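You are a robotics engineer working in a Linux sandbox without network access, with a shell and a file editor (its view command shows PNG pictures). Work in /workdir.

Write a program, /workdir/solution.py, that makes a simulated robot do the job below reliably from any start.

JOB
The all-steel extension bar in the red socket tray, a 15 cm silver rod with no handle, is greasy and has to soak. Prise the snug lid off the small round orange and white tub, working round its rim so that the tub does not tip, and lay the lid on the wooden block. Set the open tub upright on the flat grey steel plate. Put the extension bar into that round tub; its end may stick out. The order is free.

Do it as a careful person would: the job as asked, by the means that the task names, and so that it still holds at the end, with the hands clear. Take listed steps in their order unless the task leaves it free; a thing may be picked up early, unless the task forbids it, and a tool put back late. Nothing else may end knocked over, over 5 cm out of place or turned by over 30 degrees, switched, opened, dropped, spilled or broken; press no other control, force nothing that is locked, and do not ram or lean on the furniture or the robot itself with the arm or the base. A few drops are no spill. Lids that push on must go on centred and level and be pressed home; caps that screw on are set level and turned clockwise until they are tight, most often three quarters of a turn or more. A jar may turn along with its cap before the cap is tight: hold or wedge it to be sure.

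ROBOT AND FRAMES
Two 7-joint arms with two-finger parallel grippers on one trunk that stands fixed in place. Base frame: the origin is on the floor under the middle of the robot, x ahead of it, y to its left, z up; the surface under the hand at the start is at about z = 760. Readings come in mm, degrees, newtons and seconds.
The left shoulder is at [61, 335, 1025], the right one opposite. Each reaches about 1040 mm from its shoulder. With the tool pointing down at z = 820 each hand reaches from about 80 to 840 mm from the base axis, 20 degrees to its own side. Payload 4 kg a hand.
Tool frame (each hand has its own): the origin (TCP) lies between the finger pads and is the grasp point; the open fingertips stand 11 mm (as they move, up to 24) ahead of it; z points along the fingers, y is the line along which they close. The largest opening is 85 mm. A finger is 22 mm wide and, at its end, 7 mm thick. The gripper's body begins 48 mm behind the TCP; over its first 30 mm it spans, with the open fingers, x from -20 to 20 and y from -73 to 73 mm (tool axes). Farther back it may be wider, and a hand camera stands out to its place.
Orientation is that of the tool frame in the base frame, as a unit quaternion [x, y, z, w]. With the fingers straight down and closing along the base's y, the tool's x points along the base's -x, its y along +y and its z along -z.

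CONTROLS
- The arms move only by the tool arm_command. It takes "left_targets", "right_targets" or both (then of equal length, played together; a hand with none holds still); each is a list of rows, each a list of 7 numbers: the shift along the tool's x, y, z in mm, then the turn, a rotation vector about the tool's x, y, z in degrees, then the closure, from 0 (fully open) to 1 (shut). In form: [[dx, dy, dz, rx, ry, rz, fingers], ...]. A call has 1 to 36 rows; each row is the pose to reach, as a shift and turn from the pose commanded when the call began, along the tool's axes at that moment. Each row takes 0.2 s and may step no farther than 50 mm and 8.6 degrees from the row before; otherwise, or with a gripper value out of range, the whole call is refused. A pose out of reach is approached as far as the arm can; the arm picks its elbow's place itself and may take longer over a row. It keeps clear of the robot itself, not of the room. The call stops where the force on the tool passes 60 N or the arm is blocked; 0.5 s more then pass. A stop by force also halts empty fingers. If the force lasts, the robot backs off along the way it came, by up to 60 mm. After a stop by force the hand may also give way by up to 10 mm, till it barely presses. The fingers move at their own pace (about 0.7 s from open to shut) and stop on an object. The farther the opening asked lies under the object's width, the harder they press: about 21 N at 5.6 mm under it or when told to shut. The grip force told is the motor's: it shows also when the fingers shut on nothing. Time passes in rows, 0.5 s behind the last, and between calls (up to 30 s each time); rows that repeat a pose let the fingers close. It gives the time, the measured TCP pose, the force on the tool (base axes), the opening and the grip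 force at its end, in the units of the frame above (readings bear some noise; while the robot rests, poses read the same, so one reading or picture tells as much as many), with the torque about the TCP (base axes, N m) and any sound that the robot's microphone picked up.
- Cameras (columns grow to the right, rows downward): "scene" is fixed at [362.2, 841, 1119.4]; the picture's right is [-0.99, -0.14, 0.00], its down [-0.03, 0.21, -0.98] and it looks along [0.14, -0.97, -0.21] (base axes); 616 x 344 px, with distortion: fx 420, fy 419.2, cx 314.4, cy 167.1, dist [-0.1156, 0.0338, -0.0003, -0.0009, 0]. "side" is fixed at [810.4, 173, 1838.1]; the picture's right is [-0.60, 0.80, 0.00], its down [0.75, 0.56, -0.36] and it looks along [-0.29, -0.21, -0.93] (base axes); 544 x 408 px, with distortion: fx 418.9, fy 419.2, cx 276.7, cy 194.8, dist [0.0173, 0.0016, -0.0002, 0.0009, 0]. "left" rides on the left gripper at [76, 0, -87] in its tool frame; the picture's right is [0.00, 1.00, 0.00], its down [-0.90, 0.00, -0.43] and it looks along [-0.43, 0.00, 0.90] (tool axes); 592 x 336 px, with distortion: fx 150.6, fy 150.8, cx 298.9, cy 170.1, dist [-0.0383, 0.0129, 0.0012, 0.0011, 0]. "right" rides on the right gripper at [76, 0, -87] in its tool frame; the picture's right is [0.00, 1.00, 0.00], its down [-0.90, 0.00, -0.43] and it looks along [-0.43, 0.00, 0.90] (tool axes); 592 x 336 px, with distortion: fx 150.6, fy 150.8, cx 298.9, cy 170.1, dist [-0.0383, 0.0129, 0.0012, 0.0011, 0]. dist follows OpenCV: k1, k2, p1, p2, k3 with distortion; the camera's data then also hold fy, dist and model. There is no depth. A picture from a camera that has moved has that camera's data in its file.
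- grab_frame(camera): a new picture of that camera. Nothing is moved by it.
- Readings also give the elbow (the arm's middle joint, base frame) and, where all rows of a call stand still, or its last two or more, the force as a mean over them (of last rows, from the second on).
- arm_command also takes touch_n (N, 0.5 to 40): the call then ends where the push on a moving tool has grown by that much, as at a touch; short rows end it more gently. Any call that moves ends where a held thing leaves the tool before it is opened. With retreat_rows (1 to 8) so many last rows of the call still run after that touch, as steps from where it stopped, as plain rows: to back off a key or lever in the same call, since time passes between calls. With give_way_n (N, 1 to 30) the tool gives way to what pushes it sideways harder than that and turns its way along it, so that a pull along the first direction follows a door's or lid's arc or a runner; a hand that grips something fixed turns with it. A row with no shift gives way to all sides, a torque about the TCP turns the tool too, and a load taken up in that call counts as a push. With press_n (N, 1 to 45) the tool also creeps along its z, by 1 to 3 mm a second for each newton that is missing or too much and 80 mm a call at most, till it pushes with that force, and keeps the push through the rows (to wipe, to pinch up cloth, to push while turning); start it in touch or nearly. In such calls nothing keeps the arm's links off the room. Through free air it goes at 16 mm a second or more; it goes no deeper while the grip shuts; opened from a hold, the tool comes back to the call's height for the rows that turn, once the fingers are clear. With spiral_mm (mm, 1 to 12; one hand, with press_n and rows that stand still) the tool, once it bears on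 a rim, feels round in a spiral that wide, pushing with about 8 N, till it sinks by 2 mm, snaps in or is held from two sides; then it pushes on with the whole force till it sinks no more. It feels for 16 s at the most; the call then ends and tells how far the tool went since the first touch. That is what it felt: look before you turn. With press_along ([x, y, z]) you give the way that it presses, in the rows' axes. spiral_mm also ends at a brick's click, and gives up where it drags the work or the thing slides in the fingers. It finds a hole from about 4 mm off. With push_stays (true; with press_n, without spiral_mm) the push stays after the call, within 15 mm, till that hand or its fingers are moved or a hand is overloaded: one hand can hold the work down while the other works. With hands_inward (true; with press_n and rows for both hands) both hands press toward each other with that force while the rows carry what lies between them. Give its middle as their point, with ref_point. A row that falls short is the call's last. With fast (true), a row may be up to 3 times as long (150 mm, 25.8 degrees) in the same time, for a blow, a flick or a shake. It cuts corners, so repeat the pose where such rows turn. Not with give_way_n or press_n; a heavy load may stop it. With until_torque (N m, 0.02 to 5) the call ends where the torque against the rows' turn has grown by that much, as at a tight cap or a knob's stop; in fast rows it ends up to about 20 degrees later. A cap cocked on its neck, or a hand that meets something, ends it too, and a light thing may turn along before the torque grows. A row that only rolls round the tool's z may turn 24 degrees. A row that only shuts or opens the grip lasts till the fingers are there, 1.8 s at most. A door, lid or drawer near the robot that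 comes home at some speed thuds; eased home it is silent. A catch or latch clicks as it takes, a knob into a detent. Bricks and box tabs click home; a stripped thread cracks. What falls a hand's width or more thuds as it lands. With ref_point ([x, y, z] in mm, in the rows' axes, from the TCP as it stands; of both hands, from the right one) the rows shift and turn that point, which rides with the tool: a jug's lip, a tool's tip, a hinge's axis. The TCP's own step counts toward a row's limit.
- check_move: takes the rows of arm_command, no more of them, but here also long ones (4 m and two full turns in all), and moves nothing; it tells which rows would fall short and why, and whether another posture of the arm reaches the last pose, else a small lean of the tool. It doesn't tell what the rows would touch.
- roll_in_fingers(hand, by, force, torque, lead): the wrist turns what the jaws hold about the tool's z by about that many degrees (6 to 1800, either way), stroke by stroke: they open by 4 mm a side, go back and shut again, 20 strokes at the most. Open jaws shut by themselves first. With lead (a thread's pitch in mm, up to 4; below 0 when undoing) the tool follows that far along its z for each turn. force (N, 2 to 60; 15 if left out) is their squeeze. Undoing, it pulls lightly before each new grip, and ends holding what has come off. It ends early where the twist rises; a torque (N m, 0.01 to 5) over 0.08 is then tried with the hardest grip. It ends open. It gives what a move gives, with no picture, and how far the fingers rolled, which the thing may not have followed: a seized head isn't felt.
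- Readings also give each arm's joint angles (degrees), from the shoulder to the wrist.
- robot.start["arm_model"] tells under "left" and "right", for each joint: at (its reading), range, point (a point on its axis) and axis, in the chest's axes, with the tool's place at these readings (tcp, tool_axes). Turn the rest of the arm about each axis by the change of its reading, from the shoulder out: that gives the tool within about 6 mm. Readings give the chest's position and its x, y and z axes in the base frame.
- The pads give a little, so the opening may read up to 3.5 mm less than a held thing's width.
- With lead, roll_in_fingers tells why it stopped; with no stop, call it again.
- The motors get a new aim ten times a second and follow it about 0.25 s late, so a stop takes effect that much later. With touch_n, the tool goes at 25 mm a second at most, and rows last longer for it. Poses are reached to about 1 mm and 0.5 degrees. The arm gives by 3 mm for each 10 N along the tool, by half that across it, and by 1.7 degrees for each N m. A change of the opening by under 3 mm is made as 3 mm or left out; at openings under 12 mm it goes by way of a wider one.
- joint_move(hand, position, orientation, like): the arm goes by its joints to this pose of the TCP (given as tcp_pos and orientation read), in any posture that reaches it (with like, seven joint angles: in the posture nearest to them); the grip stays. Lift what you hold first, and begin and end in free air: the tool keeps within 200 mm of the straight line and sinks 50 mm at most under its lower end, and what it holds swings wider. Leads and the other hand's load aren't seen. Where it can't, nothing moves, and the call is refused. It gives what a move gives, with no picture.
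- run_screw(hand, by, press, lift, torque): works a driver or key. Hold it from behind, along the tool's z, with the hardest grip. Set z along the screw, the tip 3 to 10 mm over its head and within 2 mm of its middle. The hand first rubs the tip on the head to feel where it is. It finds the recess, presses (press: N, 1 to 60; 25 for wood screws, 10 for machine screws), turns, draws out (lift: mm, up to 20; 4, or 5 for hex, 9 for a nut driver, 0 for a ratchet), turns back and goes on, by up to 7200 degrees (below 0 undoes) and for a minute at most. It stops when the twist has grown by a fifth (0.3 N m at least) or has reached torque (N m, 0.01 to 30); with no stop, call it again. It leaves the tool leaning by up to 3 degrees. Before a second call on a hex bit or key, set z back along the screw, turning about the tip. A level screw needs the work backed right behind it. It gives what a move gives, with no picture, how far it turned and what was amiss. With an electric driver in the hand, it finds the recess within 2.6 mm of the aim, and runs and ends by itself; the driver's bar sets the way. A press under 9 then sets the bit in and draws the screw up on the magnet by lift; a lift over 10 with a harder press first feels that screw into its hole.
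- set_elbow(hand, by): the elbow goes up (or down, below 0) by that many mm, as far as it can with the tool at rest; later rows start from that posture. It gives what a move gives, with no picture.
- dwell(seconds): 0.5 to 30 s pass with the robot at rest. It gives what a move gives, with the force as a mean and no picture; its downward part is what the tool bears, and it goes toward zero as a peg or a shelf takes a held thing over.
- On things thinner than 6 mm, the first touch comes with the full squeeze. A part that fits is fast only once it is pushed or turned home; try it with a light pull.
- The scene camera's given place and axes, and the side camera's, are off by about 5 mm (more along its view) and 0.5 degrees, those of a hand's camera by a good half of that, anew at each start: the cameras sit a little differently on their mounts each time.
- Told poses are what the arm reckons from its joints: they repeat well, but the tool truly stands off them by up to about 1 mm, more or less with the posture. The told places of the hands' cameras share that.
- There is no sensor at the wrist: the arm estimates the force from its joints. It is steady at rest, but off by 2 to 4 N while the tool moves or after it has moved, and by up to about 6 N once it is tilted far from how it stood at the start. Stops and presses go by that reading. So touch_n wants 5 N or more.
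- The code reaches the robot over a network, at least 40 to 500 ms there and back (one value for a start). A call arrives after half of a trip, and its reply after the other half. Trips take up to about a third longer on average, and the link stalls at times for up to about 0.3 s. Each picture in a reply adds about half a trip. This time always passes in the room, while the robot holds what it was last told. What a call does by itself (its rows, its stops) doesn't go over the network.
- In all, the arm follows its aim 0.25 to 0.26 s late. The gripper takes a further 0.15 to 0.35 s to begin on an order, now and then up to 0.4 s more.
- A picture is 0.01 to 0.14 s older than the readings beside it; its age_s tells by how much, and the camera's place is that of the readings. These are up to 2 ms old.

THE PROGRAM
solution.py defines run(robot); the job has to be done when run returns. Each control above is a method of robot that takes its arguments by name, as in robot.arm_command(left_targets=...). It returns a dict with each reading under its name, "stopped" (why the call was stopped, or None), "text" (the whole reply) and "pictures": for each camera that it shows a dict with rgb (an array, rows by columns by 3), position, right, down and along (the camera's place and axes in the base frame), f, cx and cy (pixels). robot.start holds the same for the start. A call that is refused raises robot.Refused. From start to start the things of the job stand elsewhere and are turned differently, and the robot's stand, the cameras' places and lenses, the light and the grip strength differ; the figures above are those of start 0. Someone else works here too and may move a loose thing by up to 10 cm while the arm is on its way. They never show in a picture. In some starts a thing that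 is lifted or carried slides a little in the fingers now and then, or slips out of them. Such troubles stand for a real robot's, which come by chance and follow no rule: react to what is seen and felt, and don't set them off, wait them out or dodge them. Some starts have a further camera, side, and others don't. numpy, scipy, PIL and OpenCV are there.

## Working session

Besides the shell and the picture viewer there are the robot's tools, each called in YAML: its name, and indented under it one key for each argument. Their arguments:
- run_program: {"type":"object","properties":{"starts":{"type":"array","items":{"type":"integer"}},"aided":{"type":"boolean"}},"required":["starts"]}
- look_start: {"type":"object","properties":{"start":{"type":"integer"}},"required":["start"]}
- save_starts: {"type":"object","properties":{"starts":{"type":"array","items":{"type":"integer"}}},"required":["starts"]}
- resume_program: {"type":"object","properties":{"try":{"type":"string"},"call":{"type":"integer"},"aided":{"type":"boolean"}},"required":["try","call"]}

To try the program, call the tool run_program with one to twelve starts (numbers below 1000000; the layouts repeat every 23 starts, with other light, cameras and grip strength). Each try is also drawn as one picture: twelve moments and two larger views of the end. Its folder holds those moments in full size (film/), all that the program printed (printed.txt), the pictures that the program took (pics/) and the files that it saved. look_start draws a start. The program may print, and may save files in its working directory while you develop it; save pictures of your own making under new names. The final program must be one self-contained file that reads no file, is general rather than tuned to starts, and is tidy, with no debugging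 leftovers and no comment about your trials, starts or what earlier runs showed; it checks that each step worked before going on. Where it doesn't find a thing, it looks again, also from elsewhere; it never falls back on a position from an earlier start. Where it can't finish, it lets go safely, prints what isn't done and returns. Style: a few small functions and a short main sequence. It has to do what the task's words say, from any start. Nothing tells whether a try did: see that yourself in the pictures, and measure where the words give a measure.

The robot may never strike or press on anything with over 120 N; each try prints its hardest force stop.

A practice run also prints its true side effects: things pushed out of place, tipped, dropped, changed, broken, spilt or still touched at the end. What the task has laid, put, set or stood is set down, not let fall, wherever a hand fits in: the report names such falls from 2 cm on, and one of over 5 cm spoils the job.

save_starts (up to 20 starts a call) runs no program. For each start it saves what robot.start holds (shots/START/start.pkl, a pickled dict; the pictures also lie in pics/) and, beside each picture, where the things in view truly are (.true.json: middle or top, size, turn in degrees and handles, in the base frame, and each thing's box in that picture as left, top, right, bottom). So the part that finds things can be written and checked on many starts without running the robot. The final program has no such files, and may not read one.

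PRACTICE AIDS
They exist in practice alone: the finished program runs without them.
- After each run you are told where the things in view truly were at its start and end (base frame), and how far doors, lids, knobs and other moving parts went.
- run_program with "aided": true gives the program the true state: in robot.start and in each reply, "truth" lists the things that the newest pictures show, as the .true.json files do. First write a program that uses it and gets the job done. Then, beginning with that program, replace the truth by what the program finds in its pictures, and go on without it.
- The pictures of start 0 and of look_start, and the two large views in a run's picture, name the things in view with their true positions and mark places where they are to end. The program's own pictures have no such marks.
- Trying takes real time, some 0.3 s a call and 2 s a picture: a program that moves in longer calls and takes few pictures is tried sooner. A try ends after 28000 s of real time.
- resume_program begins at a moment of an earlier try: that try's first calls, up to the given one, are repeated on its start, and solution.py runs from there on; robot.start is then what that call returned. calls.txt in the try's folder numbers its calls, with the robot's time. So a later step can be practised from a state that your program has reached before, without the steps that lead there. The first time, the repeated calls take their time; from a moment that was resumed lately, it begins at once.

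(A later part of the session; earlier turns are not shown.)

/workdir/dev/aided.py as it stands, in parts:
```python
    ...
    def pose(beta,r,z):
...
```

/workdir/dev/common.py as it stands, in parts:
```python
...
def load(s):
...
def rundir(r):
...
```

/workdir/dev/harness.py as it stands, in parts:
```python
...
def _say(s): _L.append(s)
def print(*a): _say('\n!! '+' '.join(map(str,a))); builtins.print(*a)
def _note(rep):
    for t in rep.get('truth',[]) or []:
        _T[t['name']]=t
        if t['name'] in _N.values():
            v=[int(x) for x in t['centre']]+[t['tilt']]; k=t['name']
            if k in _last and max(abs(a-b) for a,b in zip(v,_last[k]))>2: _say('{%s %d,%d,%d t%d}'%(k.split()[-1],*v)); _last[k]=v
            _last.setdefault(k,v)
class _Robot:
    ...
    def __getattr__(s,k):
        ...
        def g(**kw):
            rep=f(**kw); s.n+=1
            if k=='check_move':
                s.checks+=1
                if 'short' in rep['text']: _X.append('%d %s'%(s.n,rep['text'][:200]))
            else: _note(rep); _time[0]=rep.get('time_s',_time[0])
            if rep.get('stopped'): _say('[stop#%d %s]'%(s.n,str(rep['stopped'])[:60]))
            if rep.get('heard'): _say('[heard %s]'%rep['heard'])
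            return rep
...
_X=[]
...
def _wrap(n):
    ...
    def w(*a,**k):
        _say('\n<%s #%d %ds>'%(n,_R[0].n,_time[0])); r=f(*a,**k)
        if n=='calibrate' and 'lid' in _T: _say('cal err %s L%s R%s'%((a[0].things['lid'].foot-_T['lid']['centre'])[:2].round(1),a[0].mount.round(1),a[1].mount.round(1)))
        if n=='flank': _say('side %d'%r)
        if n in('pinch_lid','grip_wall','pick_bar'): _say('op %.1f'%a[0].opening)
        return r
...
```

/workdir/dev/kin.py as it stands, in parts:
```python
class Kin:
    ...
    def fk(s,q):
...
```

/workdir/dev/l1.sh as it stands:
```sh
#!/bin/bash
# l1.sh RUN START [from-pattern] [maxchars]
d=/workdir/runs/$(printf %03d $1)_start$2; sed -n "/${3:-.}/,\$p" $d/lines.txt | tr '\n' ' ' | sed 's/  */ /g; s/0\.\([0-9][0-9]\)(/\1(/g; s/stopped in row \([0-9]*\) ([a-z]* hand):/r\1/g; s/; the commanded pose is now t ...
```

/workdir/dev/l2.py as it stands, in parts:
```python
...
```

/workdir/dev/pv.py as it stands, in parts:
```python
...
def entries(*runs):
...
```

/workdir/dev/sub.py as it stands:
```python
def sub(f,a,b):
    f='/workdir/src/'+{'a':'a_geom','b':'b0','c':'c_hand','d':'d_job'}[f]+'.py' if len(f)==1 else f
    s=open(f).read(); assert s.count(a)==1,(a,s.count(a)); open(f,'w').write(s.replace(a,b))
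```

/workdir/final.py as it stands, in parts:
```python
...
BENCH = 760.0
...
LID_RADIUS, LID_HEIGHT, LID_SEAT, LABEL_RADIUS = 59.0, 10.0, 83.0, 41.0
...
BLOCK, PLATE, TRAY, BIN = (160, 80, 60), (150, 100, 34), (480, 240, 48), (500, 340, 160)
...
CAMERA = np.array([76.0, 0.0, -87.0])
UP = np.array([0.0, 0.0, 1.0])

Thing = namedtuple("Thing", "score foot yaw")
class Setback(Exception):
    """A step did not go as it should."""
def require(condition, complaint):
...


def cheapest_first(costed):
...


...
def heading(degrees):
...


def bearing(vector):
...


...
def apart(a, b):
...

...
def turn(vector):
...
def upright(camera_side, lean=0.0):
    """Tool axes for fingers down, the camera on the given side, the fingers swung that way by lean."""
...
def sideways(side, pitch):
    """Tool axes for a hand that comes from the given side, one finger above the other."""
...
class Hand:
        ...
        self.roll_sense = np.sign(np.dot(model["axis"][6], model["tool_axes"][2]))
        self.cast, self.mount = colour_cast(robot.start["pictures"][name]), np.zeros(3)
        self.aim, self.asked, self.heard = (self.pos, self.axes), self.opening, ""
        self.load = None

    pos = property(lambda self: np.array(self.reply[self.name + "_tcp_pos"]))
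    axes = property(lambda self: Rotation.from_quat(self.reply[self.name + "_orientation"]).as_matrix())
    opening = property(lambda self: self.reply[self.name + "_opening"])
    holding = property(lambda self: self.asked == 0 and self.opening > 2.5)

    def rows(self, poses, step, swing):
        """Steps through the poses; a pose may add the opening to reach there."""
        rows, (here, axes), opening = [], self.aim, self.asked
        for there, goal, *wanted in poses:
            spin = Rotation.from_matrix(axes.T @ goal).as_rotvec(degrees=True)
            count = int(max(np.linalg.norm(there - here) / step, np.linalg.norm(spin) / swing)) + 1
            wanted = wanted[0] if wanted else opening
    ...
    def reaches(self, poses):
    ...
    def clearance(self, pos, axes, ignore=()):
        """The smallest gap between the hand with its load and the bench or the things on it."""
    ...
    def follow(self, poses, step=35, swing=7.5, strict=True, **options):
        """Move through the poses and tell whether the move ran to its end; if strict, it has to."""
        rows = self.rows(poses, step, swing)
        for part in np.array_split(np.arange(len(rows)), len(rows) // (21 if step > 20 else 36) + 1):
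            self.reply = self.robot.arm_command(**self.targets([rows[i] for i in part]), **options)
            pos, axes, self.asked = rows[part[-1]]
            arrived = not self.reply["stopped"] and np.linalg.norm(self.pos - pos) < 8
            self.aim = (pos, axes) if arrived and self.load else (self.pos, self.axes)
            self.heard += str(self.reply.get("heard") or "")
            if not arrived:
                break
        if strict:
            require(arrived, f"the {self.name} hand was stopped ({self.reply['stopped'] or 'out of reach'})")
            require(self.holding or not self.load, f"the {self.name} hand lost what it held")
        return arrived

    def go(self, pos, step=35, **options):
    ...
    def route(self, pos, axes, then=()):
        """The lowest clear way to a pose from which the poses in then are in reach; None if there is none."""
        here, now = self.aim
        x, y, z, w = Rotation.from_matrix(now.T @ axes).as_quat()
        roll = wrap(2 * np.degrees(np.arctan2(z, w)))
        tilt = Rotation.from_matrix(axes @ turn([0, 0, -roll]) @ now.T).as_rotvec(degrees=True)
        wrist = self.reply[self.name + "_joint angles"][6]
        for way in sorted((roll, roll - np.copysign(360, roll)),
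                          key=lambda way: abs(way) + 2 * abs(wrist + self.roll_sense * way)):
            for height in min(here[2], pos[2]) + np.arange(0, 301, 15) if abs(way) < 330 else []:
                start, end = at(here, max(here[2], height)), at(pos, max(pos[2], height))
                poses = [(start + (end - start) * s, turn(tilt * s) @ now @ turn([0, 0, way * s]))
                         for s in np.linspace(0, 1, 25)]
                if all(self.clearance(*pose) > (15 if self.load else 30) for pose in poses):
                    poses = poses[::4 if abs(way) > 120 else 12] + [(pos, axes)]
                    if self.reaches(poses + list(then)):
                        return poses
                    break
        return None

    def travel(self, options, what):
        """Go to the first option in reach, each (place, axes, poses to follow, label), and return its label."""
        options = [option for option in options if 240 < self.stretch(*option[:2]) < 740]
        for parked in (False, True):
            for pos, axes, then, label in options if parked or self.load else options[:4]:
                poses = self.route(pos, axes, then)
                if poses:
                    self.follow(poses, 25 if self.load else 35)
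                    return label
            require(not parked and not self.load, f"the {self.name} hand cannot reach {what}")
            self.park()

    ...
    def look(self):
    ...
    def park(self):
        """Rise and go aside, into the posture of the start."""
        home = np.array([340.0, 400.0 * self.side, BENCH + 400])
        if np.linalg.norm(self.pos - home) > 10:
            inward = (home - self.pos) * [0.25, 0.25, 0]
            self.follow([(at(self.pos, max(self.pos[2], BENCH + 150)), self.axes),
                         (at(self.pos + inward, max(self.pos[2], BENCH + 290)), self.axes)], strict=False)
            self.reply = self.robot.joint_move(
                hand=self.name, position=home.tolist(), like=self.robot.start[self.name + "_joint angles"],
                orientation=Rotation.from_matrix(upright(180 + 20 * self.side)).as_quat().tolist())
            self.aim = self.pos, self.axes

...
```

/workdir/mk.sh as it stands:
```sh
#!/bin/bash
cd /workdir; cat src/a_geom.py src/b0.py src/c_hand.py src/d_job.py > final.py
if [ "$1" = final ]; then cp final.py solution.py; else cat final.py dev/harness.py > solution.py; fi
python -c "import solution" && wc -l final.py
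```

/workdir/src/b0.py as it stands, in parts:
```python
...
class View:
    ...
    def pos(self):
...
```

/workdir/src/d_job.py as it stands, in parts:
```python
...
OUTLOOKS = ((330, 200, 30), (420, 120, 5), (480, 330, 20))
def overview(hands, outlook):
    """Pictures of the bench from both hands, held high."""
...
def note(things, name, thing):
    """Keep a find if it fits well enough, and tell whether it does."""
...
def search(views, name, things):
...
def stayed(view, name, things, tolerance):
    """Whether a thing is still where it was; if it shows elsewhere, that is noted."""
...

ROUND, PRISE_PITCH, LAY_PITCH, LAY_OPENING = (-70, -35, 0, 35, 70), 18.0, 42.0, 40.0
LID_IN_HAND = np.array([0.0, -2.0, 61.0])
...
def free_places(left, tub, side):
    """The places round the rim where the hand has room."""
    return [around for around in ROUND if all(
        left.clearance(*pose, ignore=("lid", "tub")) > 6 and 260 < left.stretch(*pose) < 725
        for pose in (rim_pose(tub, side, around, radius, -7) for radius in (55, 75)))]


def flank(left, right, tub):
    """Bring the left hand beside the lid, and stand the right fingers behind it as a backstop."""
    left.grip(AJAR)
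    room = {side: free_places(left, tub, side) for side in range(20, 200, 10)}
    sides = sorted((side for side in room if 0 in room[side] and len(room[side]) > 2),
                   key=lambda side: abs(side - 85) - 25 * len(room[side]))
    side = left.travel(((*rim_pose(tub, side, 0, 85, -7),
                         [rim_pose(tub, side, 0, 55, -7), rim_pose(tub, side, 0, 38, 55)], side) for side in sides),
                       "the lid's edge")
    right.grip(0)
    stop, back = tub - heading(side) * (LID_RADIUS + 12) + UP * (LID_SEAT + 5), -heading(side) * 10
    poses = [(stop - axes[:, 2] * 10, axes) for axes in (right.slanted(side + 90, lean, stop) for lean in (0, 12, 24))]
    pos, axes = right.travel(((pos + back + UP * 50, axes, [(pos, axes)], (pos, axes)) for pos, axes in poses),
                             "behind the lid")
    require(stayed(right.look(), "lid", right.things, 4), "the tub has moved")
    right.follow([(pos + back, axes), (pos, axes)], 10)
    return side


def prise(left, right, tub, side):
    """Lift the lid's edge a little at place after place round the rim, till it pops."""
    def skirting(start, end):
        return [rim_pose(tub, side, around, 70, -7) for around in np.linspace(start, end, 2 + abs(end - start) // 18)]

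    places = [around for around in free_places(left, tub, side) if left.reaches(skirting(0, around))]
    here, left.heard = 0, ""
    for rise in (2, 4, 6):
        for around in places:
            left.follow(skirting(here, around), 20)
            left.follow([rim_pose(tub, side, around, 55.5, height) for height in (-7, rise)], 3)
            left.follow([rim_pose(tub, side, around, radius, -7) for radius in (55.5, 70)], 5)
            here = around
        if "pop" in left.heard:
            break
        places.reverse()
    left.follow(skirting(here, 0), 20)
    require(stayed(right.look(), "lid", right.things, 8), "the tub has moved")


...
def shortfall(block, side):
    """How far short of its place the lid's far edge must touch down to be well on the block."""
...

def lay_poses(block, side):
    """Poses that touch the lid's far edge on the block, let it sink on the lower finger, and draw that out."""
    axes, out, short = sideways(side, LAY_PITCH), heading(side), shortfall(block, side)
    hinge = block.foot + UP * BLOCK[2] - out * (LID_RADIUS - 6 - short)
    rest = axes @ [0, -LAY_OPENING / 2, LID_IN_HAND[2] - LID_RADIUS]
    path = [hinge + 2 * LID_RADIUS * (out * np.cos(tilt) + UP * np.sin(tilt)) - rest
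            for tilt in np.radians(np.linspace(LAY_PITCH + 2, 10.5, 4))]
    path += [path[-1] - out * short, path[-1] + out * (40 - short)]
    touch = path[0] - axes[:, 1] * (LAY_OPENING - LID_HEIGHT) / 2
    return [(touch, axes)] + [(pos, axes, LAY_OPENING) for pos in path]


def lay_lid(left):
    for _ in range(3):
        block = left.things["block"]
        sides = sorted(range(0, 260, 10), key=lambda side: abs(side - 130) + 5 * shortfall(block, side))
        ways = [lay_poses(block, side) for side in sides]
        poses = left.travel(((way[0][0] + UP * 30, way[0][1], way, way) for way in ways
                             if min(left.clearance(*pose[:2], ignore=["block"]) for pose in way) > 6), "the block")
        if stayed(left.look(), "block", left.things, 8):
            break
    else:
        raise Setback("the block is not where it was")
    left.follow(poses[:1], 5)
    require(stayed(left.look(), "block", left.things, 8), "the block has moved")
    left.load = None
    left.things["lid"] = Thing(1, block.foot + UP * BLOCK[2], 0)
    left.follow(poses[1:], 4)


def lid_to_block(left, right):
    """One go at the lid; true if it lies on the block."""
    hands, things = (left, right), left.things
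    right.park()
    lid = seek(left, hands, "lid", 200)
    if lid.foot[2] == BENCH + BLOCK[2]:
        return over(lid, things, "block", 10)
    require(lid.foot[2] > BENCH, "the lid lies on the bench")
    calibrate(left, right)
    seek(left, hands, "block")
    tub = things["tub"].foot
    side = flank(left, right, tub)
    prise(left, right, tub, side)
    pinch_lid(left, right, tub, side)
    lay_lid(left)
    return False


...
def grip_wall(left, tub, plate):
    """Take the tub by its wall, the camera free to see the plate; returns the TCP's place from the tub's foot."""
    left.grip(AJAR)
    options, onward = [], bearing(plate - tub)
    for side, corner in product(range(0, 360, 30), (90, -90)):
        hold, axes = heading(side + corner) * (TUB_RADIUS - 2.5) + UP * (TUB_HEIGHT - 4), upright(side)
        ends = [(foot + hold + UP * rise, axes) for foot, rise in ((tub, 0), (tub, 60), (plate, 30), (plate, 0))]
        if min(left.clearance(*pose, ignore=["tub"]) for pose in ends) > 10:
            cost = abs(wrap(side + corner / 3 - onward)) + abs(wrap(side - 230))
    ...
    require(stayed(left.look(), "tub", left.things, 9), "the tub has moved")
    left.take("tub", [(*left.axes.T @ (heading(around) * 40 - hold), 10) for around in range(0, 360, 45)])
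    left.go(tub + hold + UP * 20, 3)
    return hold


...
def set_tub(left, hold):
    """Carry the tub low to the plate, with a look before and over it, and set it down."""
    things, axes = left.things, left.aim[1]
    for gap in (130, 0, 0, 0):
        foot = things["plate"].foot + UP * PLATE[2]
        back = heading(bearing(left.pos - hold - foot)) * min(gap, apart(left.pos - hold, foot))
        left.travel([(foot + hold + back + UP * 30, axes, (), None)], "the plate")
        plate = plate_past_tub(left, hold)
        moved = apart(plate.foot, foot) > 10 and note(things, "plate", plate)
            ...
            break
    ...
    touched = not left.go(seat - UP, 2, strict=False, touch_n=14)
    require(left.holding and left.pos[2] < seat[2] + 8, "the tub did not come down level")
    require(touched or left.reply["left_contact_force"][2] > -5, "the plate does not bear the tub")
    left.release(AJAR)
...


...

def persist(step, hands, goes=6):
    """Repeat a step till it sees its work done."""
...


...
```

```bash
cd /workdir && cat > /tmp/e.py <<'EOF'
import sys; sys.path.insert(0,'dev')
from sub import sub
# park and wound shoulder
sub('c','home = np.array([340.0, 400.0 * self.side, BENCH + 400])','home = np.array([380.0, 490.0 * self.side, BENCH + 400])')
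sub('c','upright(180 + 20 * self.side)','upright(180 + 90 * self.side)')
sub('c','''        for parked in (False, True):
''','''        if abs(self.joints[0]) > 120 and not self.load:
            self.park()
        for parked in (False, True):
''')
sub('c','''    holding = property''','''    joints = property(lambda self: self.reply[self.name + "_joint angles"])
    holding = property''')
sub('c','''        wrist = self.reply[self.name + "_joint angles"][6]
''','')
sub('c','abs(wrist + self.roll_sense * way)','abs(self.joints[6] + self.roll_sense * way)')
# rim places
sub('d','ROUND, PRISE_PITCH, LAY_PITCH, LAY_OPENING = (-70, -35, 0, 35, 70), 18.0, 42.0, 40.0','PRISE_PITCH, LAY_PITCH, LAY_OPENING = 18.0, 42.0, 40.0')
sub('d','for around in ROUND if all(','for around in range(-70, 71, 10) if all(')
sub('d','''    sides = sorted((side for side in room if 0 in room[side] and len(room[side]) > 2),
                   key=lambda side: abs(side - 85) - 25 * len(room[side]))
''','''    sides = cheapest_first((abs(side - 85) - 7 * len(room[side]), side) for side in room if 0 in room[side])
''')
sub('d','''    places = [around for around in free_places(left, tub, side) if left.reaches(skirting(0, around))]
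''','''    room = free_places(left, tub, side)
    ends = [next((end for end in ends if left.reaches(skirting(0, end))), 0) for ends in (room, room[::-1])]
    places = list(np.linspace(*ends, max(3, 1 + (ends[1] - ends[0]) // 30)).astype(int))
''')
# tub
sub('d','heading(around) * 40 - hold), 10)','heading(around) * 40 - hold - UP * 5), 10)')
sub('d','''    things, axes = left.things, left.aim[1]
    for gap in (130, 0, 0, 0):
        foot = things["plate"].foot + UP * PLATE[2]
        back = heading(bearing(left.pos - hold - foot)) * min(gap, apart(left.pos - hold, foot))
        left.travel([(foot + hold + back + UP * 30, axes, (), None)], "the plate")
''','''    things = left.things
    for gap in (130, 0, 0, 0):
        foot = things["plate"].foot + UP * PLATE[2]
        back = heading(bearing(left.pos - hold - foot)) * min(gap, apart(left.pos - hold, foot))
        turned = [(spin @ hold, spin @ left.aim[1]) for spin in (turn(UP * by) for by in (0, 30, -30, 60, -60, 90, -90))]
        hold = left.travel(((foot + hold + back + UP * 45, axes, [(foot + hold, axes)] * (not gap), hold)
                            for hold, axes in turned), "the plate")
''')
sub('d','''    require(left.holding and left.pos[2] < seat[2] + 8, "the tub did not come down level")
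''','''    require(left.holding and left.pos[2] < seat[2] + 28, "the tub did not come down on the plate")
''')
sub('d','(plate, 30), (plate, 0))]','(plate, 45), (plate, 0))]')
sub('d','def persist(step, hands, goes=6):','def persist(step, hands, goes=8):')
sub('dev/harness.py',"_X.append('%d %s'%(s.n,rep['text'][:200]))","_X.append('%d %s %s'%(s.n,_J.get(list(kw)[0][:-8]),rep['text'][:200]))")
sub('dev/harness.py',"def _note(rep):\n","_J={}\ndef _note(rep):\n    for h in('left','right'): _J[h]=[int(q) for q in rep.get(h+'_joint angles',[])]\n")
sub('dev/harness.py',"if n=='flank': _say('side %d'%r)","if n=='flank': _say('side %d %s room%s'%(r,_J['left'],free_places(a[0],a[2],r)[::len(free_places(a[0],a[2],r))-1 or 1]))")
sub('dev/harness.py',"_say('op %.1f'%a[0].opening)","_say('op %.1f %s'%(a[0].opening,_J[a[0].name]))")
EOF
python /tmp/e.py && ./mk.sh
```

```text
839 final.py
```

run_program:
  starts: [48,26,34,46,4,28,71,49]
  aided: true

```text
start 48: the program ran to its end; ended at 321 s after 177 calls; force stops 0; side effects: none; picture: runs/026_start48/film.png
truly, at the start (base frame, mm): lid middle [304.0, -48.0, 848.0], turned 106.0 degrees; oak bench block middle [320.0, 288.0, 790.0], turned 28.0 degrees; hand cleaner tub middle [304.0, -48.0, 805.0], turned 106.0 degrees; surface plate middle [333.0, -267.0, 777.0], turned -86.0 degrees; extension bar middle [790.0, -130.0, 773.0], turned -180.0 degrees; castor wheel middle [610.0, 220.0, 816.0], turned 89.0 degrees; grey tub middle [760.0, 220.0, 840.0], turned 90.0 degrees; drive socket middle [640.0, -153.0, 786.0], turned 90.0 degrees
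truly, at the end (base frame, mm): lid middle [319.0, 289.0, 825.0], turned 88.0 degrees; oak bench block middle [320.0, 288.0, 790.0], turned 28.0 degrees; hand cleaner tub middle [335.0, -271.0, 839.0], turned 108.0 degrees; surface plate middle [333.0, -267.0, 777.0], turned -86.0 degrees; extension bar middle [321.0, -249.0, 863.0], turned 120.0 degrees
Done.

start 26: the program ran to its end; ended at 337 s after 160 calls; force stops 0; side effects: none; picture: runs/026_start26/film.png
truly, at the start (base frame, mm): lid middle [610.0, 249.0, 848.0], turned -146.0 degrees; oak bench block middle [704.0, 399.0, 790.0], turned 52.0 degrees; hand cleaner tub middle [610.0, 249.0, 805.0], turned -146.0 degrees; surface plate middle [335.0, -6.0, 777.0], turned -11.0 degrees; extension bar middle [749.0, -226.0, 773.0], turned 135.0 degrees; drive socket middle [627.0, -137.0, 786.0], turned 45.0 degrees; drive socket middle [623.0, -183.0, 786.0], turned 45.0 degrees; drive socket middle [619.0, -230.0, 786.0], turned 45.0 degrees
truly, at the end (base frame, mm): lid middle [702.0, 398.0, 825.0], turned -36.0 degrees; oak bench block middle [704.0, 399.0, 790.0], turned 52.0 degrees; hand cleaner tub middle [334.0, -6.0, 839.0], turned -148.0 degrees; surface plate middle [335.0, -6.0, 777.0], turned -11.0 degrees; extension bar middle [320.0, 13.0, 862.0], turned 119.0 degrees
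Done.

start 34: the program ran to its end; ended at 243 s after 150 calls; force stops 0; side effects: none; picture: runs/026_start34/film.png
truly, at the start (base frame, mm): lid middle [462.0, 74.0, 848.0], turned 42.0 degrees; oak bench block middle [689.0, 361.0, 790.0], turned 118.0 degrees; hand cleaner tub middle [462.0, 74.0, 805.0], turned 42.0 degrees; surface plate middle [351.0, -119.0, 777.0], turned 135.0 degrees; extension bar middle [714.0, -262.0, 773.0], turned 135.0 degrees; drive socket middle [592.0, -172.0, 786.0], turned 45.0 degrees; drive socket middle [588.0, -218.0, 786.0], turned 45.0 degrees; drive socket middle [583.0, -265.0, 786.0], turned 45.0 degrees; drive socket middle [655.0, -235.0, 785.0], turned 45.0 degrees; drive socket middle [651.0, -282.0, 785.0], turned 45.0 degrees; drive socket middle [647.0, -329.0, 784.0], turned 45.0 degrees; socket tray middle [700.0, -247.0, 782.0], turned 45.0 degrees
truly, at the end (base frame, mm): lid middle [688.0, 361.0, 825.0], turned 92.0 degrees; oak bench block middle [690.0, 361.0, 790.0], turned 118.0 degrees; hand cleaner tub middle [352.0, -119.0, 839.0], turned 45.0 degrees; surface plate middle [351.0, -119.0, 777.0], turned 135.0 degrees; extension bar middle [336.0, -97.0, 864.0], turned 120.0 degrees
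Done.

start 46: the program ran to its end; ended at 319 s after 163 calls; force stops 0; side effects: none; picture: runs/026_start46/film.png
truly, at the start (base frame, mm): lid middle [497.0, 119.0, 848.0], turned -132.0 degrees; oak bench block middle [675.0, 235.0, 790.0], turned 32.0 degrees; hand cleaner tub middle [497.0, 119.0, 805.0], turned -132.0 degrees; surface plate middle [360.0, -59.0, 777.0], turned -104.0 degrees; extension bar middle [749.0, -226.0, 773.0], turned 135.0 degrees; drive socket middle [627.0, -137.0, 786.0], turned 45.0 degrees; drive socket middle [623.0, -183.0, 786.0], turned 45.0 degrees; drive socket middle [619.0, -230.0, 786.0], turned 45.0 degrees; drive socket middle [691.0, -200.0, 785.0], turned 45.0 degrees; drive socket middle [687.0, -247.0, 785.0], turned 45.0 degrees; drive socket middle [682.0, -294.0, 784.0], turned 45.0 degrees
truly, at the end (base frame, mm): lid middle [674.0, 238.0, 825.0], turned -56.0 degrees; oak bench block middle [675.0, 235.0, 790.0], turned 32.0 degrees; hand cleaner tub middle [356.0, -59.0, 839.0], turned -134.0 degrees; surface plate middle [360.0, -59.0, 777.0], turned -104.0 degrees; extension bar middle [341.0, -37.0, 864.0], turned 120.0 degrees
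Setback: the left hand was stopped (stopped in row 8 (left hand): the held thing left the tool; the commanded pose is now the measured one)
Done.

start 4: the program ran to its end; ended at 700 s after 412 calls; force stops 0; side effects: none; picture: runs/026_start4/film.png
truly, at the start (base frame, mm): lid middle [522.0, 221.0, 848.0], turned -130.0 degrees; oak bench block middle [671.0, 373.0, 790.0], turned -132.0 degrees; hand cleaner tub middle [522.0, 221.0, 805.0], turned -130.0 degrees; surface plate middle [415.0, 69.0, 777.0], turned 136.0 degrees; extension bar middle [785.0, -191.0, 773.0], turned 135.0 degrees
truly, at the end (base frame, mm): lid middle [519.0, 295.0, 852.0], turned -129.0 degrees; oak bench block middle [671.0, 373.0, 790.0], turned -132.0 degrees; hand cleaner tub middle [527.0, 274.0, 805.0], turned -128.0 degrees; surface plate middle [415.0, 69.0, 777.0], turned 136.0 degrees; extension bar middle [785.0, -191.0, 773.0], turned 135.0 degrees
Setback: the left hand was stopped (out of reach)
Setback: the right hand was stopped (out of reach)
Setback: the right hand was stopped (out of reach)
Setback: the right hand was stopped (out of reach)
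Setback: the right hand was stopped (out of reach)
Setback: the right hand was stopped (out of reach)
Setback: the right hand was stopped (out of reach)
Setback: the right hand was stopped (out of reach)
Not done: the lid on the block, the tub on the plate, the bar in the tub

start 28: the program ran to its end; ended at 515 s after 239 calls; force stops 0; side effects: none; picture: runs/026_start28/film.png
truly, at the start (base frame, mm): lid middle [624.0, 148.0, 848.0], turned 67.0 degrees; oak bench block middle [727.0, 346.0, 790.0], turned -28.0 degrees; hand cleaner tub middle [624.0, 148.0, 805.0], turned 67.0 degrees; surface plate middle [344.0, -66.0, 777.0], turned -134.0 degrees; extension bar middle [749.0, -297.0, 773.0], turned 135.0 degrees
truly, at the end (base frame, mm): lid middle [725.0, 350.0, 825.0], turned 96.0 degrees; oak bench block middle [727.0, 346.0, 790.0], turned -28.0 degrees; hand cleaner tub middle [624.0, 150.0, 805.0], turned 67.0 degrees; surface plate middle [344.0, -66.0, 777.0], turned -134.0 degrees; extension bar middle [749.0, -297.0, 773.0], turned 135.0 degrees
Setback: the left hand was stopped (out of reach)
Setback: the left hand was stopped (out of reach)
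Setback: the left hand was stopped (out of reach)
Setback: the left hand was stopped (out of reach)
Setback: the left hand was stopped (out of reach)
Setback: the left hand was stopped (out of reach)
Setback: the left hand was stopped (out of reach)
Setback: the left hand was stopped (out of reach)
Not done: the tub on the plate, the bar in the tub

start 71: the program ran to its end; ended at 271 s after 176 calls; force stops 0; side effects: none; picture: runs/026_start71/film.png
truly, at the start (base frame, mm): lid middle [304.0, -48.0, 848.0], turned 106.0 degrees; oak bench block middle [320.0, 288.0, 790.0], turned 27.0 degrees; hand cleaner tub middle [304.0, -48.0, 805.0], turned 106.0 degrees; surface plate middle [333.0, -267.0, 777.0], turned -86.0 degrees; extension bar middle [790.0, -130.0, 773.0], turned 180.0 degrees; castor wheel middle [610.0, 220.0, 816.0], turned 89.0 degrees; grey tub middle [760.0, 220.0, 840.0], turned 90.0 degrees
truly, at the end (base frame, mm): lid middle [321.0, 292.0, 825.0], turned 86.0 degrees; oak bench block middle [320.0, 288.0, 790.0], turned 28.0 degrees; hand cleaner tub middle [334.0, -267.0, 839.0], turned 110.0 degrees; surface plate middle [333.0, -267.0, 777.0], turned -87.0 degrees; extension bar middle [322.0, -243.0, 864.0], turned 119.0 degrees
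Setback: the left hand was stopped (out of reach)
Setback: the tub has moved
Done.

start 49: the program ran to its end; ended at 477 s after 189 calls; force stops 0; side effects: none; picture: runs/026_start49/film.png
truly, at the start (base frame, mm): lid middle [610.0, 249.0, 848.0], turned -146.0 degrees; oak bench block middle [704.0, 399.0, 790.0], turned 52.0 degrees; hand cleaner tub middle [610.0, 249.0, 805.0], turned -146.0 degrees; surface plate middle [335.0, -6.0, 777.0], turned -11.0 degrees; extension bar middle [749.0, -226.0, 773.0], turned 135.0 degrees
truly, at the end (base frame, mm): lid middle [706.0, 399.0, 825.0], turned -36.0 degrees; oak bench block middle [704.0, 399.0, 790.0], turned 52.0 degrees; hand cleaner tub middle [610.0, 249.0, 805.0], turned -146.0 degrees; surface plate middle [335.0, -6.0, 777.0], turned -11.0 degrees; extension bar middle [749.0, -226.0, 773.0], turned 135.0 degrees
Setback: the left hand was stopped (out of reach)
Setback: the left hand was stopped (out of reach)
Setback: the left hand was stopped (out of reach)
Setback: the left hand was stopped (out of reach)
Setback: the left hand was stopped (out of reach)
Setback: the left hand was stopped (out of reach)
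Setback: the left hand was stopped (out of reach)
Setback: the left hand was stopped (out of reach)
Not done: the tub on the plate, the bar in the tub
```

```bash
cd /workdir && dev/l1.sh 26 4 flank 900; echo; dev/l1.sh 26 28 tub_to_plate 400; head -5 runs/026_start28/short.txt; echo; dev/l1.sh 26 49 tub_to_plate 400;  head -5 runs/026_start49/short.txt; echo; dev/l1.sh 26 71 . 1700; echo;  dev/l1.sh 26 46 grip_wall 900
```

```text
<flank #38 74s> lid12:88(-1,2^83) side 110 [-18, 59, 30, 111, 102, -99, -95] room[-70, 70] <prise #50 95s> [heard pop] {lid 522,220,851 t2} lid13:76(-2,6^83) <pinch_lid #69 126s> {lid 522,219,861 t14} {lid 523,217,888 t20} op 9.2 [-11, 51, 30, 115, 99, -97, -102] <lay_lid #76 144s> {lid 676,371,883 t62} block14:79(-1,0) {lid 674,368,870 t55} !! Setback: the left hand was stopped (out of reach) {lid 518,233,869 t31} {lid 519,231,862 t18} {tub 523,216,805 t0} {lid 518,232,860 t12} {lid 517,236,852 t7} lid15:84(1,0^83) <calibrate #89 168s> lid16:82(1,-1^83) lid17:76(2,0^83) lid18:80(1,-1^83) lid19:74(2,-1^83) lid20:77(1,-1^83) lid21:83(1,-1^83) cal err [ 1.4 -0.8] L[-2.5 0.7 0.7] R[ 0.9 2. -1.7] block22:91(1,1) <flank #116 207s> lid23:78(1,1^83) {lid 517,244,852 t7} {tub 524,224,805 t0} !! Setback: the right hand was stopped (out of reach) lid24:86(1,-1^83) <calibrate #136 243s> lid25:86(2,

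<tub_to_plate #109 224s> tub17:94(-1,-1^0) !! Setback: the left hand was stopped (out of reach) <tub_to_plate #125 257s> tub18:95(-1,-1^0) !! Setback: the left hand was stopped (out of reach) <tub_to_plate #141 291s> tub19:95(-1,-1^0) !! Setback: the left hand was stopped (out of reach) <tub_to_plate #157 326s> tub20:95(-1,-1^0) !! Setback: the left hand was stopped (out of reach) <tub_to_plate #1
13 [94, -10, 111, 80, 9, 95, 107] left hand would fall short: row 5, 6 (row 5: joint 1 at its end (1 is at the shoulder); short by 19.0 mm and 4.0 degrees; another posture of the arm reaches the last pose)
14 [94, -10, 111, 80, 9, 95, 107] left hand would fall short: row 12, 13, 14 (row 12: joint 1, 7 at its end (1 is at the shoulder); short by 18.0 mm and 9.0 degrees; another posture of the arm reaches the last pose)
15 [94, -10, 111, 80, 9, 95, 107] left hand would fall short: row 13, 14 (row 13: joint 1 at its end (1 is at the shoulder); short by 45.0 mm and 18.0 degrees; another posture of the arm reaches the last pose)
16 [94, -10, 111, 80, 9, 95, 107] left hand would fall short: row 7, 8 (row 7: joint 1 at its end (1 is at the shoulder); short by 45.0 mm and 12.0 degrees; another posture of the arm reaches the last pose)
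31 [94, -10, 110, 80, 10, 95, 108] left hand would fall short: row 5, 6 (row 5: joint 1 at its end (1 is at the shoulder); short by 19.0 mm and 3.0 degrees; another posture of the arm reaches the last pose)

<tub_to_plate #91 193s> tub17:93(-1,-2^0) !! Setback: the left hand was stopped (out of reach) <tub_to_plate #103 227s> tub18:93(-1,-2^0) !! Setback: the left hand was stopped (out of reach) <tub_to_plate #115 261s> tub19:93(-1,-2^0) !! Setback: the left hand was stopped (out of reach) <tub_to_plate #127 294s> tub20:94(-2,-2^0) !! Setback: the left hand was stopped (out of reach) <tub_to_plate #13
43 [95, -10, 112, 80, 9, 95, 108] left hand would fall short: row 13, 14 (row 13: joint 1 at its end (1 is at the shoulder); short by 5.0 mm and 2.0 degrees; no clear posture reaches the last pose from here; it does with the tool turn
44 [95, -10, 112, 80, 9, 95, 108] left hand would fall short: row 6, 7, 8 (row 6: joint 6, 7 at its end (1 is at the shoulder); short by 13.0 mm and 4.0 degrees; no clear posture reaches the last pose from here; it does with the tool 
99 [94, -10, 111, 80, 10, 95, 107] left hand would fall short: row 5, 6 (row 5: joint 1 at its end (1 is at the shoulder); short by 49.0 mm and 9.0 degrees; another posture of the arm reaches the last pose)
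100 [94, -10, 111, 80, 10, 95, 107] left hand would fall short: row 11, 12, 13, 14 (row 11: joint 1, 7 at its end (1 is at the shoulder); short by 25.0 mm and 12.0 degrees; another posture of the arm reaches the last pose)
111 [93, -10, 110, 80, 10, 95, 107] left hand would fall short: row 5, 6 (row 5: joint 1 at its end (1 is at the shoulder); short by 50.0 mm and 8.0 degrees; another posture of the arm reaches the last pose)

lid3:84(1,-3^83) block3:87(0,-1) plate3:53(0,-6) tray3:80(-2,-4) bin3:79(3,0) bar3:66(5,-5) lid4:86(-1,0^83) <calibrate #11 22s> lid5:86(0,-1^83) lid6:91(-1,-2^83) lid7:84(-1,0^83) lid8:83(2,-1^83) lid9:82(2,0^83) lid10:85(2,2^83) cal err [0.6 1.2] L[-1.6 1. 3.1] R[ 1. 2.3 -2.7] block11:91(0,0) <flank #37 57s> lid12:93(0,1^83) side 80 [-14, 56, -15, 130, -75, 58, 93] room[-40, 30] <prise #46 75s> [heard pop] lid13:78(1,3^83) <pinch_lid #59 93s> {lid 304,-48,862 t14} {lid 303,-50,889 t20} op 9.4 [-9, 48, -20, 133, -83, 56, 87] <lay_lid #66 110s> {lid 313,277,896 t44} block14:77(0,2) {lid 313,276,867 t44} block15:80(-1,1) {lid 321,292,825 t0} lid16:79(1,0^60) <tub_to_plate #76 131s> tub17:94(1,-1^0) plate18:67(0,1) <grip_wall #86 146s> tub19:90(-1,1^0) tub20:73(-2,1^0) {tub 308,-49,820 t5} op 5.0 [85, 44, 53, 92, -39, 62, 98] <set_tub #94 156s> {tub 320,-139,879 t5} plate21:73(0,0) {tub 334,-266,871 t4} !! Setback: the left hand was stopped (out of reach) {tub 311,-53,834 t6} {tub 310,-53,808 t4} {tub 310,-53,805 t0} <tub_to_plate #104 172s> tub22:93(0,-1^0) plate23:67(0,1) <grip_wall #110 178s> {tub 357,-111,805 t0} tub24:70(-7,8^0) tub24:91(1,1^0) !! Setback: the tub has moved <tub_to_plate #115 184s> tub25:94(0,-1^0) plate26:67(0,1) <grip_wall #121 189s> tub27:89(-1,1^0) tub28:74(-3,1^0) {tub 361,-114,821 t5} op 4.7 [76, 51, 46, 73, -36, 69, 91]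 <set_tub #129 199s> {tub 356,-141,880 t5} plate29:73(0,0) {tub 337,-270,877 t5} plate30:30(-53,-58) {tub 334,-267,840 t2} <tub_to_plate #138 215s> tub31:94(1,-2^34) <bar_to_tub #141 217s> tub32:94(0,0^34) bar34:81(3,1) <pick_bar #150 233s> bar35:80(7,2) bar36:82(11,1) {bar 790,-128,773 t5} overhang 75 {bar 790,-127,844 t5} overha

<grip_wall #88 182s> tub19:90(0,0^0) tub20:73(-1,0^0) {tub 499,114,821 t5} op 4.9 [11, 43, -30, 83, -156, -59, -77] <set_tub #96 195s> {tub 474,27,805 t0} [stop#98 r8 the held thing left the tool; ] !! Setback: the left hand was stopped (r8 the held thing left the tool) <tub_to_plate #99 199s> tub21:94(0,-1^0) tub22:94(-1,-1^0) plate23:64(-1,0) <grip_wall #108 208s> tub24:91(1,-1^0) tub25:74(1,-2^0) {tub 470,28,815 t6} op 4.2 [19, 36, -27, 97, -159, -52, -114] <set_tub #116 222s> {tub 459,20,877 t5} plate26:76(0,0) {tub 355,-58,879 t5} plate27:31(-25,-91) {tub 358,-60,841 t3} [stop#123 r24 the force on the tool changed] {tub 357,-59,839 t0} <tub_to_plate #125 240s> tub28:93(-2,-1^34) <bar_to_tub #128 243s> tub29:92(-2,-2^34) bar31:77(0,-1) <pick_bar #137 268s> bar32:73(3,-4) bar33:79(9,-12) overhang 75 {bar 749,-227,844 t1} overhang 73 op 11.0 [] <dip_bar #149 288s> {bar 419,-124,949 t1}
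```

```bash
cd /workdir && cat > /tmp/e.py <<'EOF'
import sys; sys.path.insert(0,'dev')
from sub import sub
sub('c','home = np.array([380.0, 490.0 * self.side, BENCH + 400])','home = np.multiply(PARK, (1, self.side, 1))')
sub('c','like=self.robot.start[self.name + "_joint angles"],','like=PARK_JOINTS,')
sub('c','"""Rise and go aside, into the posture of the start."""','"""Rise and go aside, into a posture far from all joint limits."""')
sub('a','UP = np.array','PARK, PARK_JOINTS = (430.0, 500.0, 1140.0), [-24.0, 12.5, 0.0, 75.0, 0.0, 92.5, 114.0]\nUP = np.array')
sub('c','''            arrived = not self.reply["stopped"] and np.linalg.norm(self.pos - pos) < 8
''','''            askew = np.degrees(Rotation.from_matrix(axes.T @ self.axes).magnitude())
            arrived = not self.reply["stopped"] and np.linalg.norm(self.pos - pos) < 8 and askew < 5
''')
sub('dev/harness.py',"            if rep.get('stopped')","            if k=='joint_move': _X.append('%d park %s %s'%(s.n,kw['hand'],_J[kw['hand']]))\n            if rep.get('stopped')")
sub('dev/harness.py',"def print(*a): _say('\\n!! '+' '.join(map(str,a))); builtins.print(*a)","def print(*a): _say('\\n!! '+' '.join(map(str,a))+(' %s'%_J if 'reach' in str(a) else '')); builtins.print(*(str(x)[:60] for x in a))")
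sub('dev/harness.py',"    for h in('left','right'): _J[h]=[int(q) for q in rep.get(h+'_joint angles',[])]\n","    for h in('left','right'):\n        if h+'_joint angles' in rep: _J[h]=[int(q) for q in rep[h+'_joint angles']]\n")
EOF
python /tmp/e.py && ./mk.sh && python - <<'EOF'
import sys; sys.path.insert(0,'/workdir/dev')
from pv import *
Rot=Rotation
exec(open('/workdir/dev/kin.py').read())
s=load(0)
for h in('left','right'):
    p,R,_,_=Kin(s,h).fk(np.array(PARK_JOINTS)); print(h,p.round(),round(bearing(R[:,0])),R[:,2].round(2))
log=pickle.load(open(rundir('26_4')+'/log2.pkl','rb')); e=log[14]; print('hand pitch at view 14:',np.degrees(np.arcsin(-e['axes'][2,2])).round(1),'roll',np.degrees(np.arcsin(e['axes'][2,0])).round(1))
EOF
```

```text
841 final.py
left [ 431.  494. 1140.] -90 [ 0. -0. -1.]
right [ 431. -493. 1140.] 90 [ 0. -0. -1.]
hand pitch at view 14: 41.9 roll -0.0
```

```bash
cd /workdir && python dev/l2.py 2 1.4 110,0,490,336 26_4:14 26_46:14 && python - <<'EOF'
import sys; sys.path.insert(0,'/workdir/dev')
from pv import *
for n,e in entries(21,22,26):
    if 'lay_lid' in e['tag'] and n.endswith('.14'):
        t=e['T']['lid']; print(n,(e['axes'].T@(t['centre']-e['pos'])).round(1),t['tilt'],e['opening'],end=' | ')
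EOF
```

```text
21_0.14 [ 0.8 -1.8 60.9] 43 9.3 | 21_1.14 [-0.8 -1.8 62.4] 44 9.1 | 21_11.14 [-1.4 -1.  61.1] 44 9.3 | 21_25.14 [ 0.6 -0.9 61.5] 44 9.2 | 21_27.14 [ 0.2 -2.6 61.4] 44 9.2 | 21_3.14 [-2.  -1.9 63.5] 44 9.2 | 21_33.14 [-1.5 -1.6 61. ] 44 9.2 | 21_7.14 [-0.2 -2.5 62.3] 44 9.2 | 21_8.14 [-0.7 -1.2 60.7] 44 9.1 | 21_9.14 [-3.  -0.8 61. ] 44 9.2 | 22_23.14 [-1.9 -2.2 60.5] 44 9.3 | 22_26.14 [ 0.3 -2.1 62.9] 44 9.1 | 22_28.14 [-0.  -1.9 62.2] 44 9.2 | 22_29.14 [ 0.  -1.8 60.6] 44 9.1 | 22_3.14 [-0.5 -2.1 63.4] 44 9.2 | 22_31.14 [ 0.2 -1.8 60.9] 44 9.1 | 22_32.14 [-0.3  0.5 62.2] 43 9.1 | 22_34.14 [ 1.3 -1.5 62.9] 44 9.2 | 22_46.14 [ 3.7 -2.6 68.2] 44 9.1 | 22_7.14 [-1.2 -2.2 61.7] 44 9.2 | 22_9.14 [-2.6 -0.6 60.4] 44 9.2 | 26_26.14 [ 0.3 -2.2 61.3] 44 9.1 | 26_28.14 [  0.  -10.8  60.2] 53 9.6 | 26_34.14 [  1.4 -12.7  61.6] 55 9.7 | 26_4.14 [ -3.3 -19.   61.7] 62 9.7 | 26_46.14 [ 0.4 -1.  62.1] 43 9.1 | 26_48.14 [-0.3 -0.9 61.4] 43 9.3 | 26_49.14 [ 0.8 -2.4 64.6] 44 9.1 | 26_71.14 [ 0.3 -1.4 60.6] 44 9.4 | 
```

View /workdir/v/a.png

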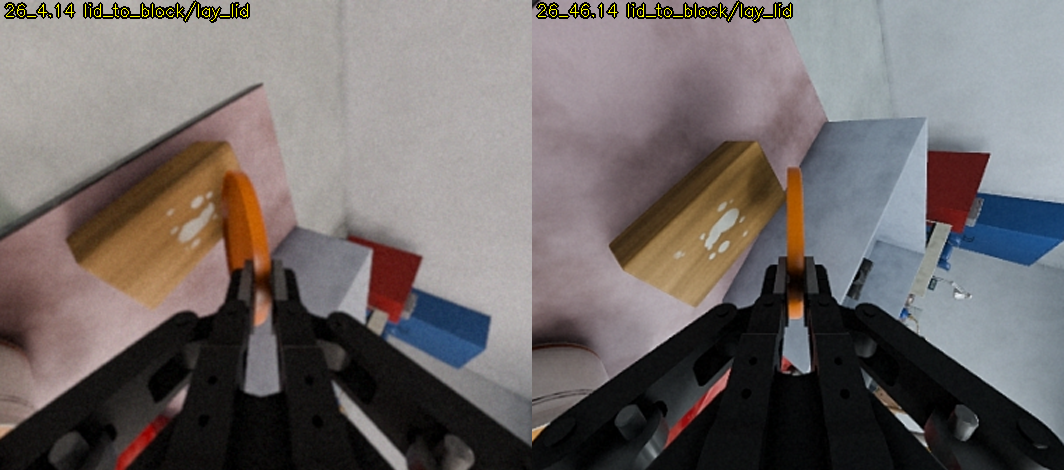

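```bash
cd /workdir && cat > /tmp/e.py <<'EOF'
import sys; sys.path.insert(0,'dev')
from sub import sub
s=open('src/d_job.py').read()
a=s.index('def lay_poses'); b=s.index('def lid_to_block')
s=s[:a]+'''def lay_poses(block, side):
    """Poses that swing the lid down about its far edge: first pinched, then on the lower finger, which draws out."""
    axes, out, short = sideways(side, LAY_PITCH), heading(side), shortfall(block, side)
    hinge = block.foot + UP * BLOCK[2] - out * (LID_RADIUS - 6 - short)

    def swung(tilt, opening):
        edge = hinge + 2 * LID_RADIUS * (out * np.cos(np.radians(tilt)) + UP * np.sin(np.radians(tilt)))
        return edge - axes @ [0, -opening / 2, LID_IN_HAND[2] - LID_RADIUS]

    pinched = [(swung(LAY_PITCH + more, LID_HEIGHT), axes) for more in (26, 14, 2)]
    path = [swung(tilt, LAY_OPENING) for tilt in np.linspace(LAY_PITCH + 2, 10.5, 4)]
    path += [path[-1] - out * short, path[-1] + out * (40 - short)]
    return pinched + [(pos, axes, LAY_OPENING) for pos in path]


def lay_lid(left, right):
    """Carry the lid to the block, make sure that the block is there, and lay the lid on it."""
    things = left.things
    for outlook in OUTLOOKS:
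        block = things["block"]
        sides = cheapest_first((abs(side - 130) + 5 * shortfall(block, side), side) for side in range(0, 260, 10))
        ways = [lay_poses(block, side) for side in sides]
        way = left.travel(((way[0][0] + UP * 8, way[0][1], way, way) for way in ways
                           if min(left.clearance(*pose[:2], ignore=["block"]) for pose in way) > 6), "the block")
        if stayed(left.look(), "block", things, 8):
            left.follow(way[:3], 4, strict=False)
            require(left.holding, "the lid slipped away")
            if stayed(left.look(), "block", things, 8):
                left.load, things["lid"] = None, Thing(1, block.foot + UP * BLOCK[2], 0)
                return left.follow(way[3:], 4)
        elif things["block"] is block:
            note(things, "block", search(overview((left, right), outlook), "block", things))
            right.park()
    raise Setback("the block is not where it was")


'''+s[b:]
open('src/d_job.py','w').write(s)
sub('d','    lay_lid(left)\n','    lay_lid(left, right)\n')
sub('d','''    right.follow([(pos + back, axes), (pos, axes)], 10)
''','''    if right.go(pos + back, 5, strict=False, touch_n=8):
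        right.go(pos, 5)
''')
EOF
python /tmp/e.py && ./mk.sh
```

```text
848 final.py
```

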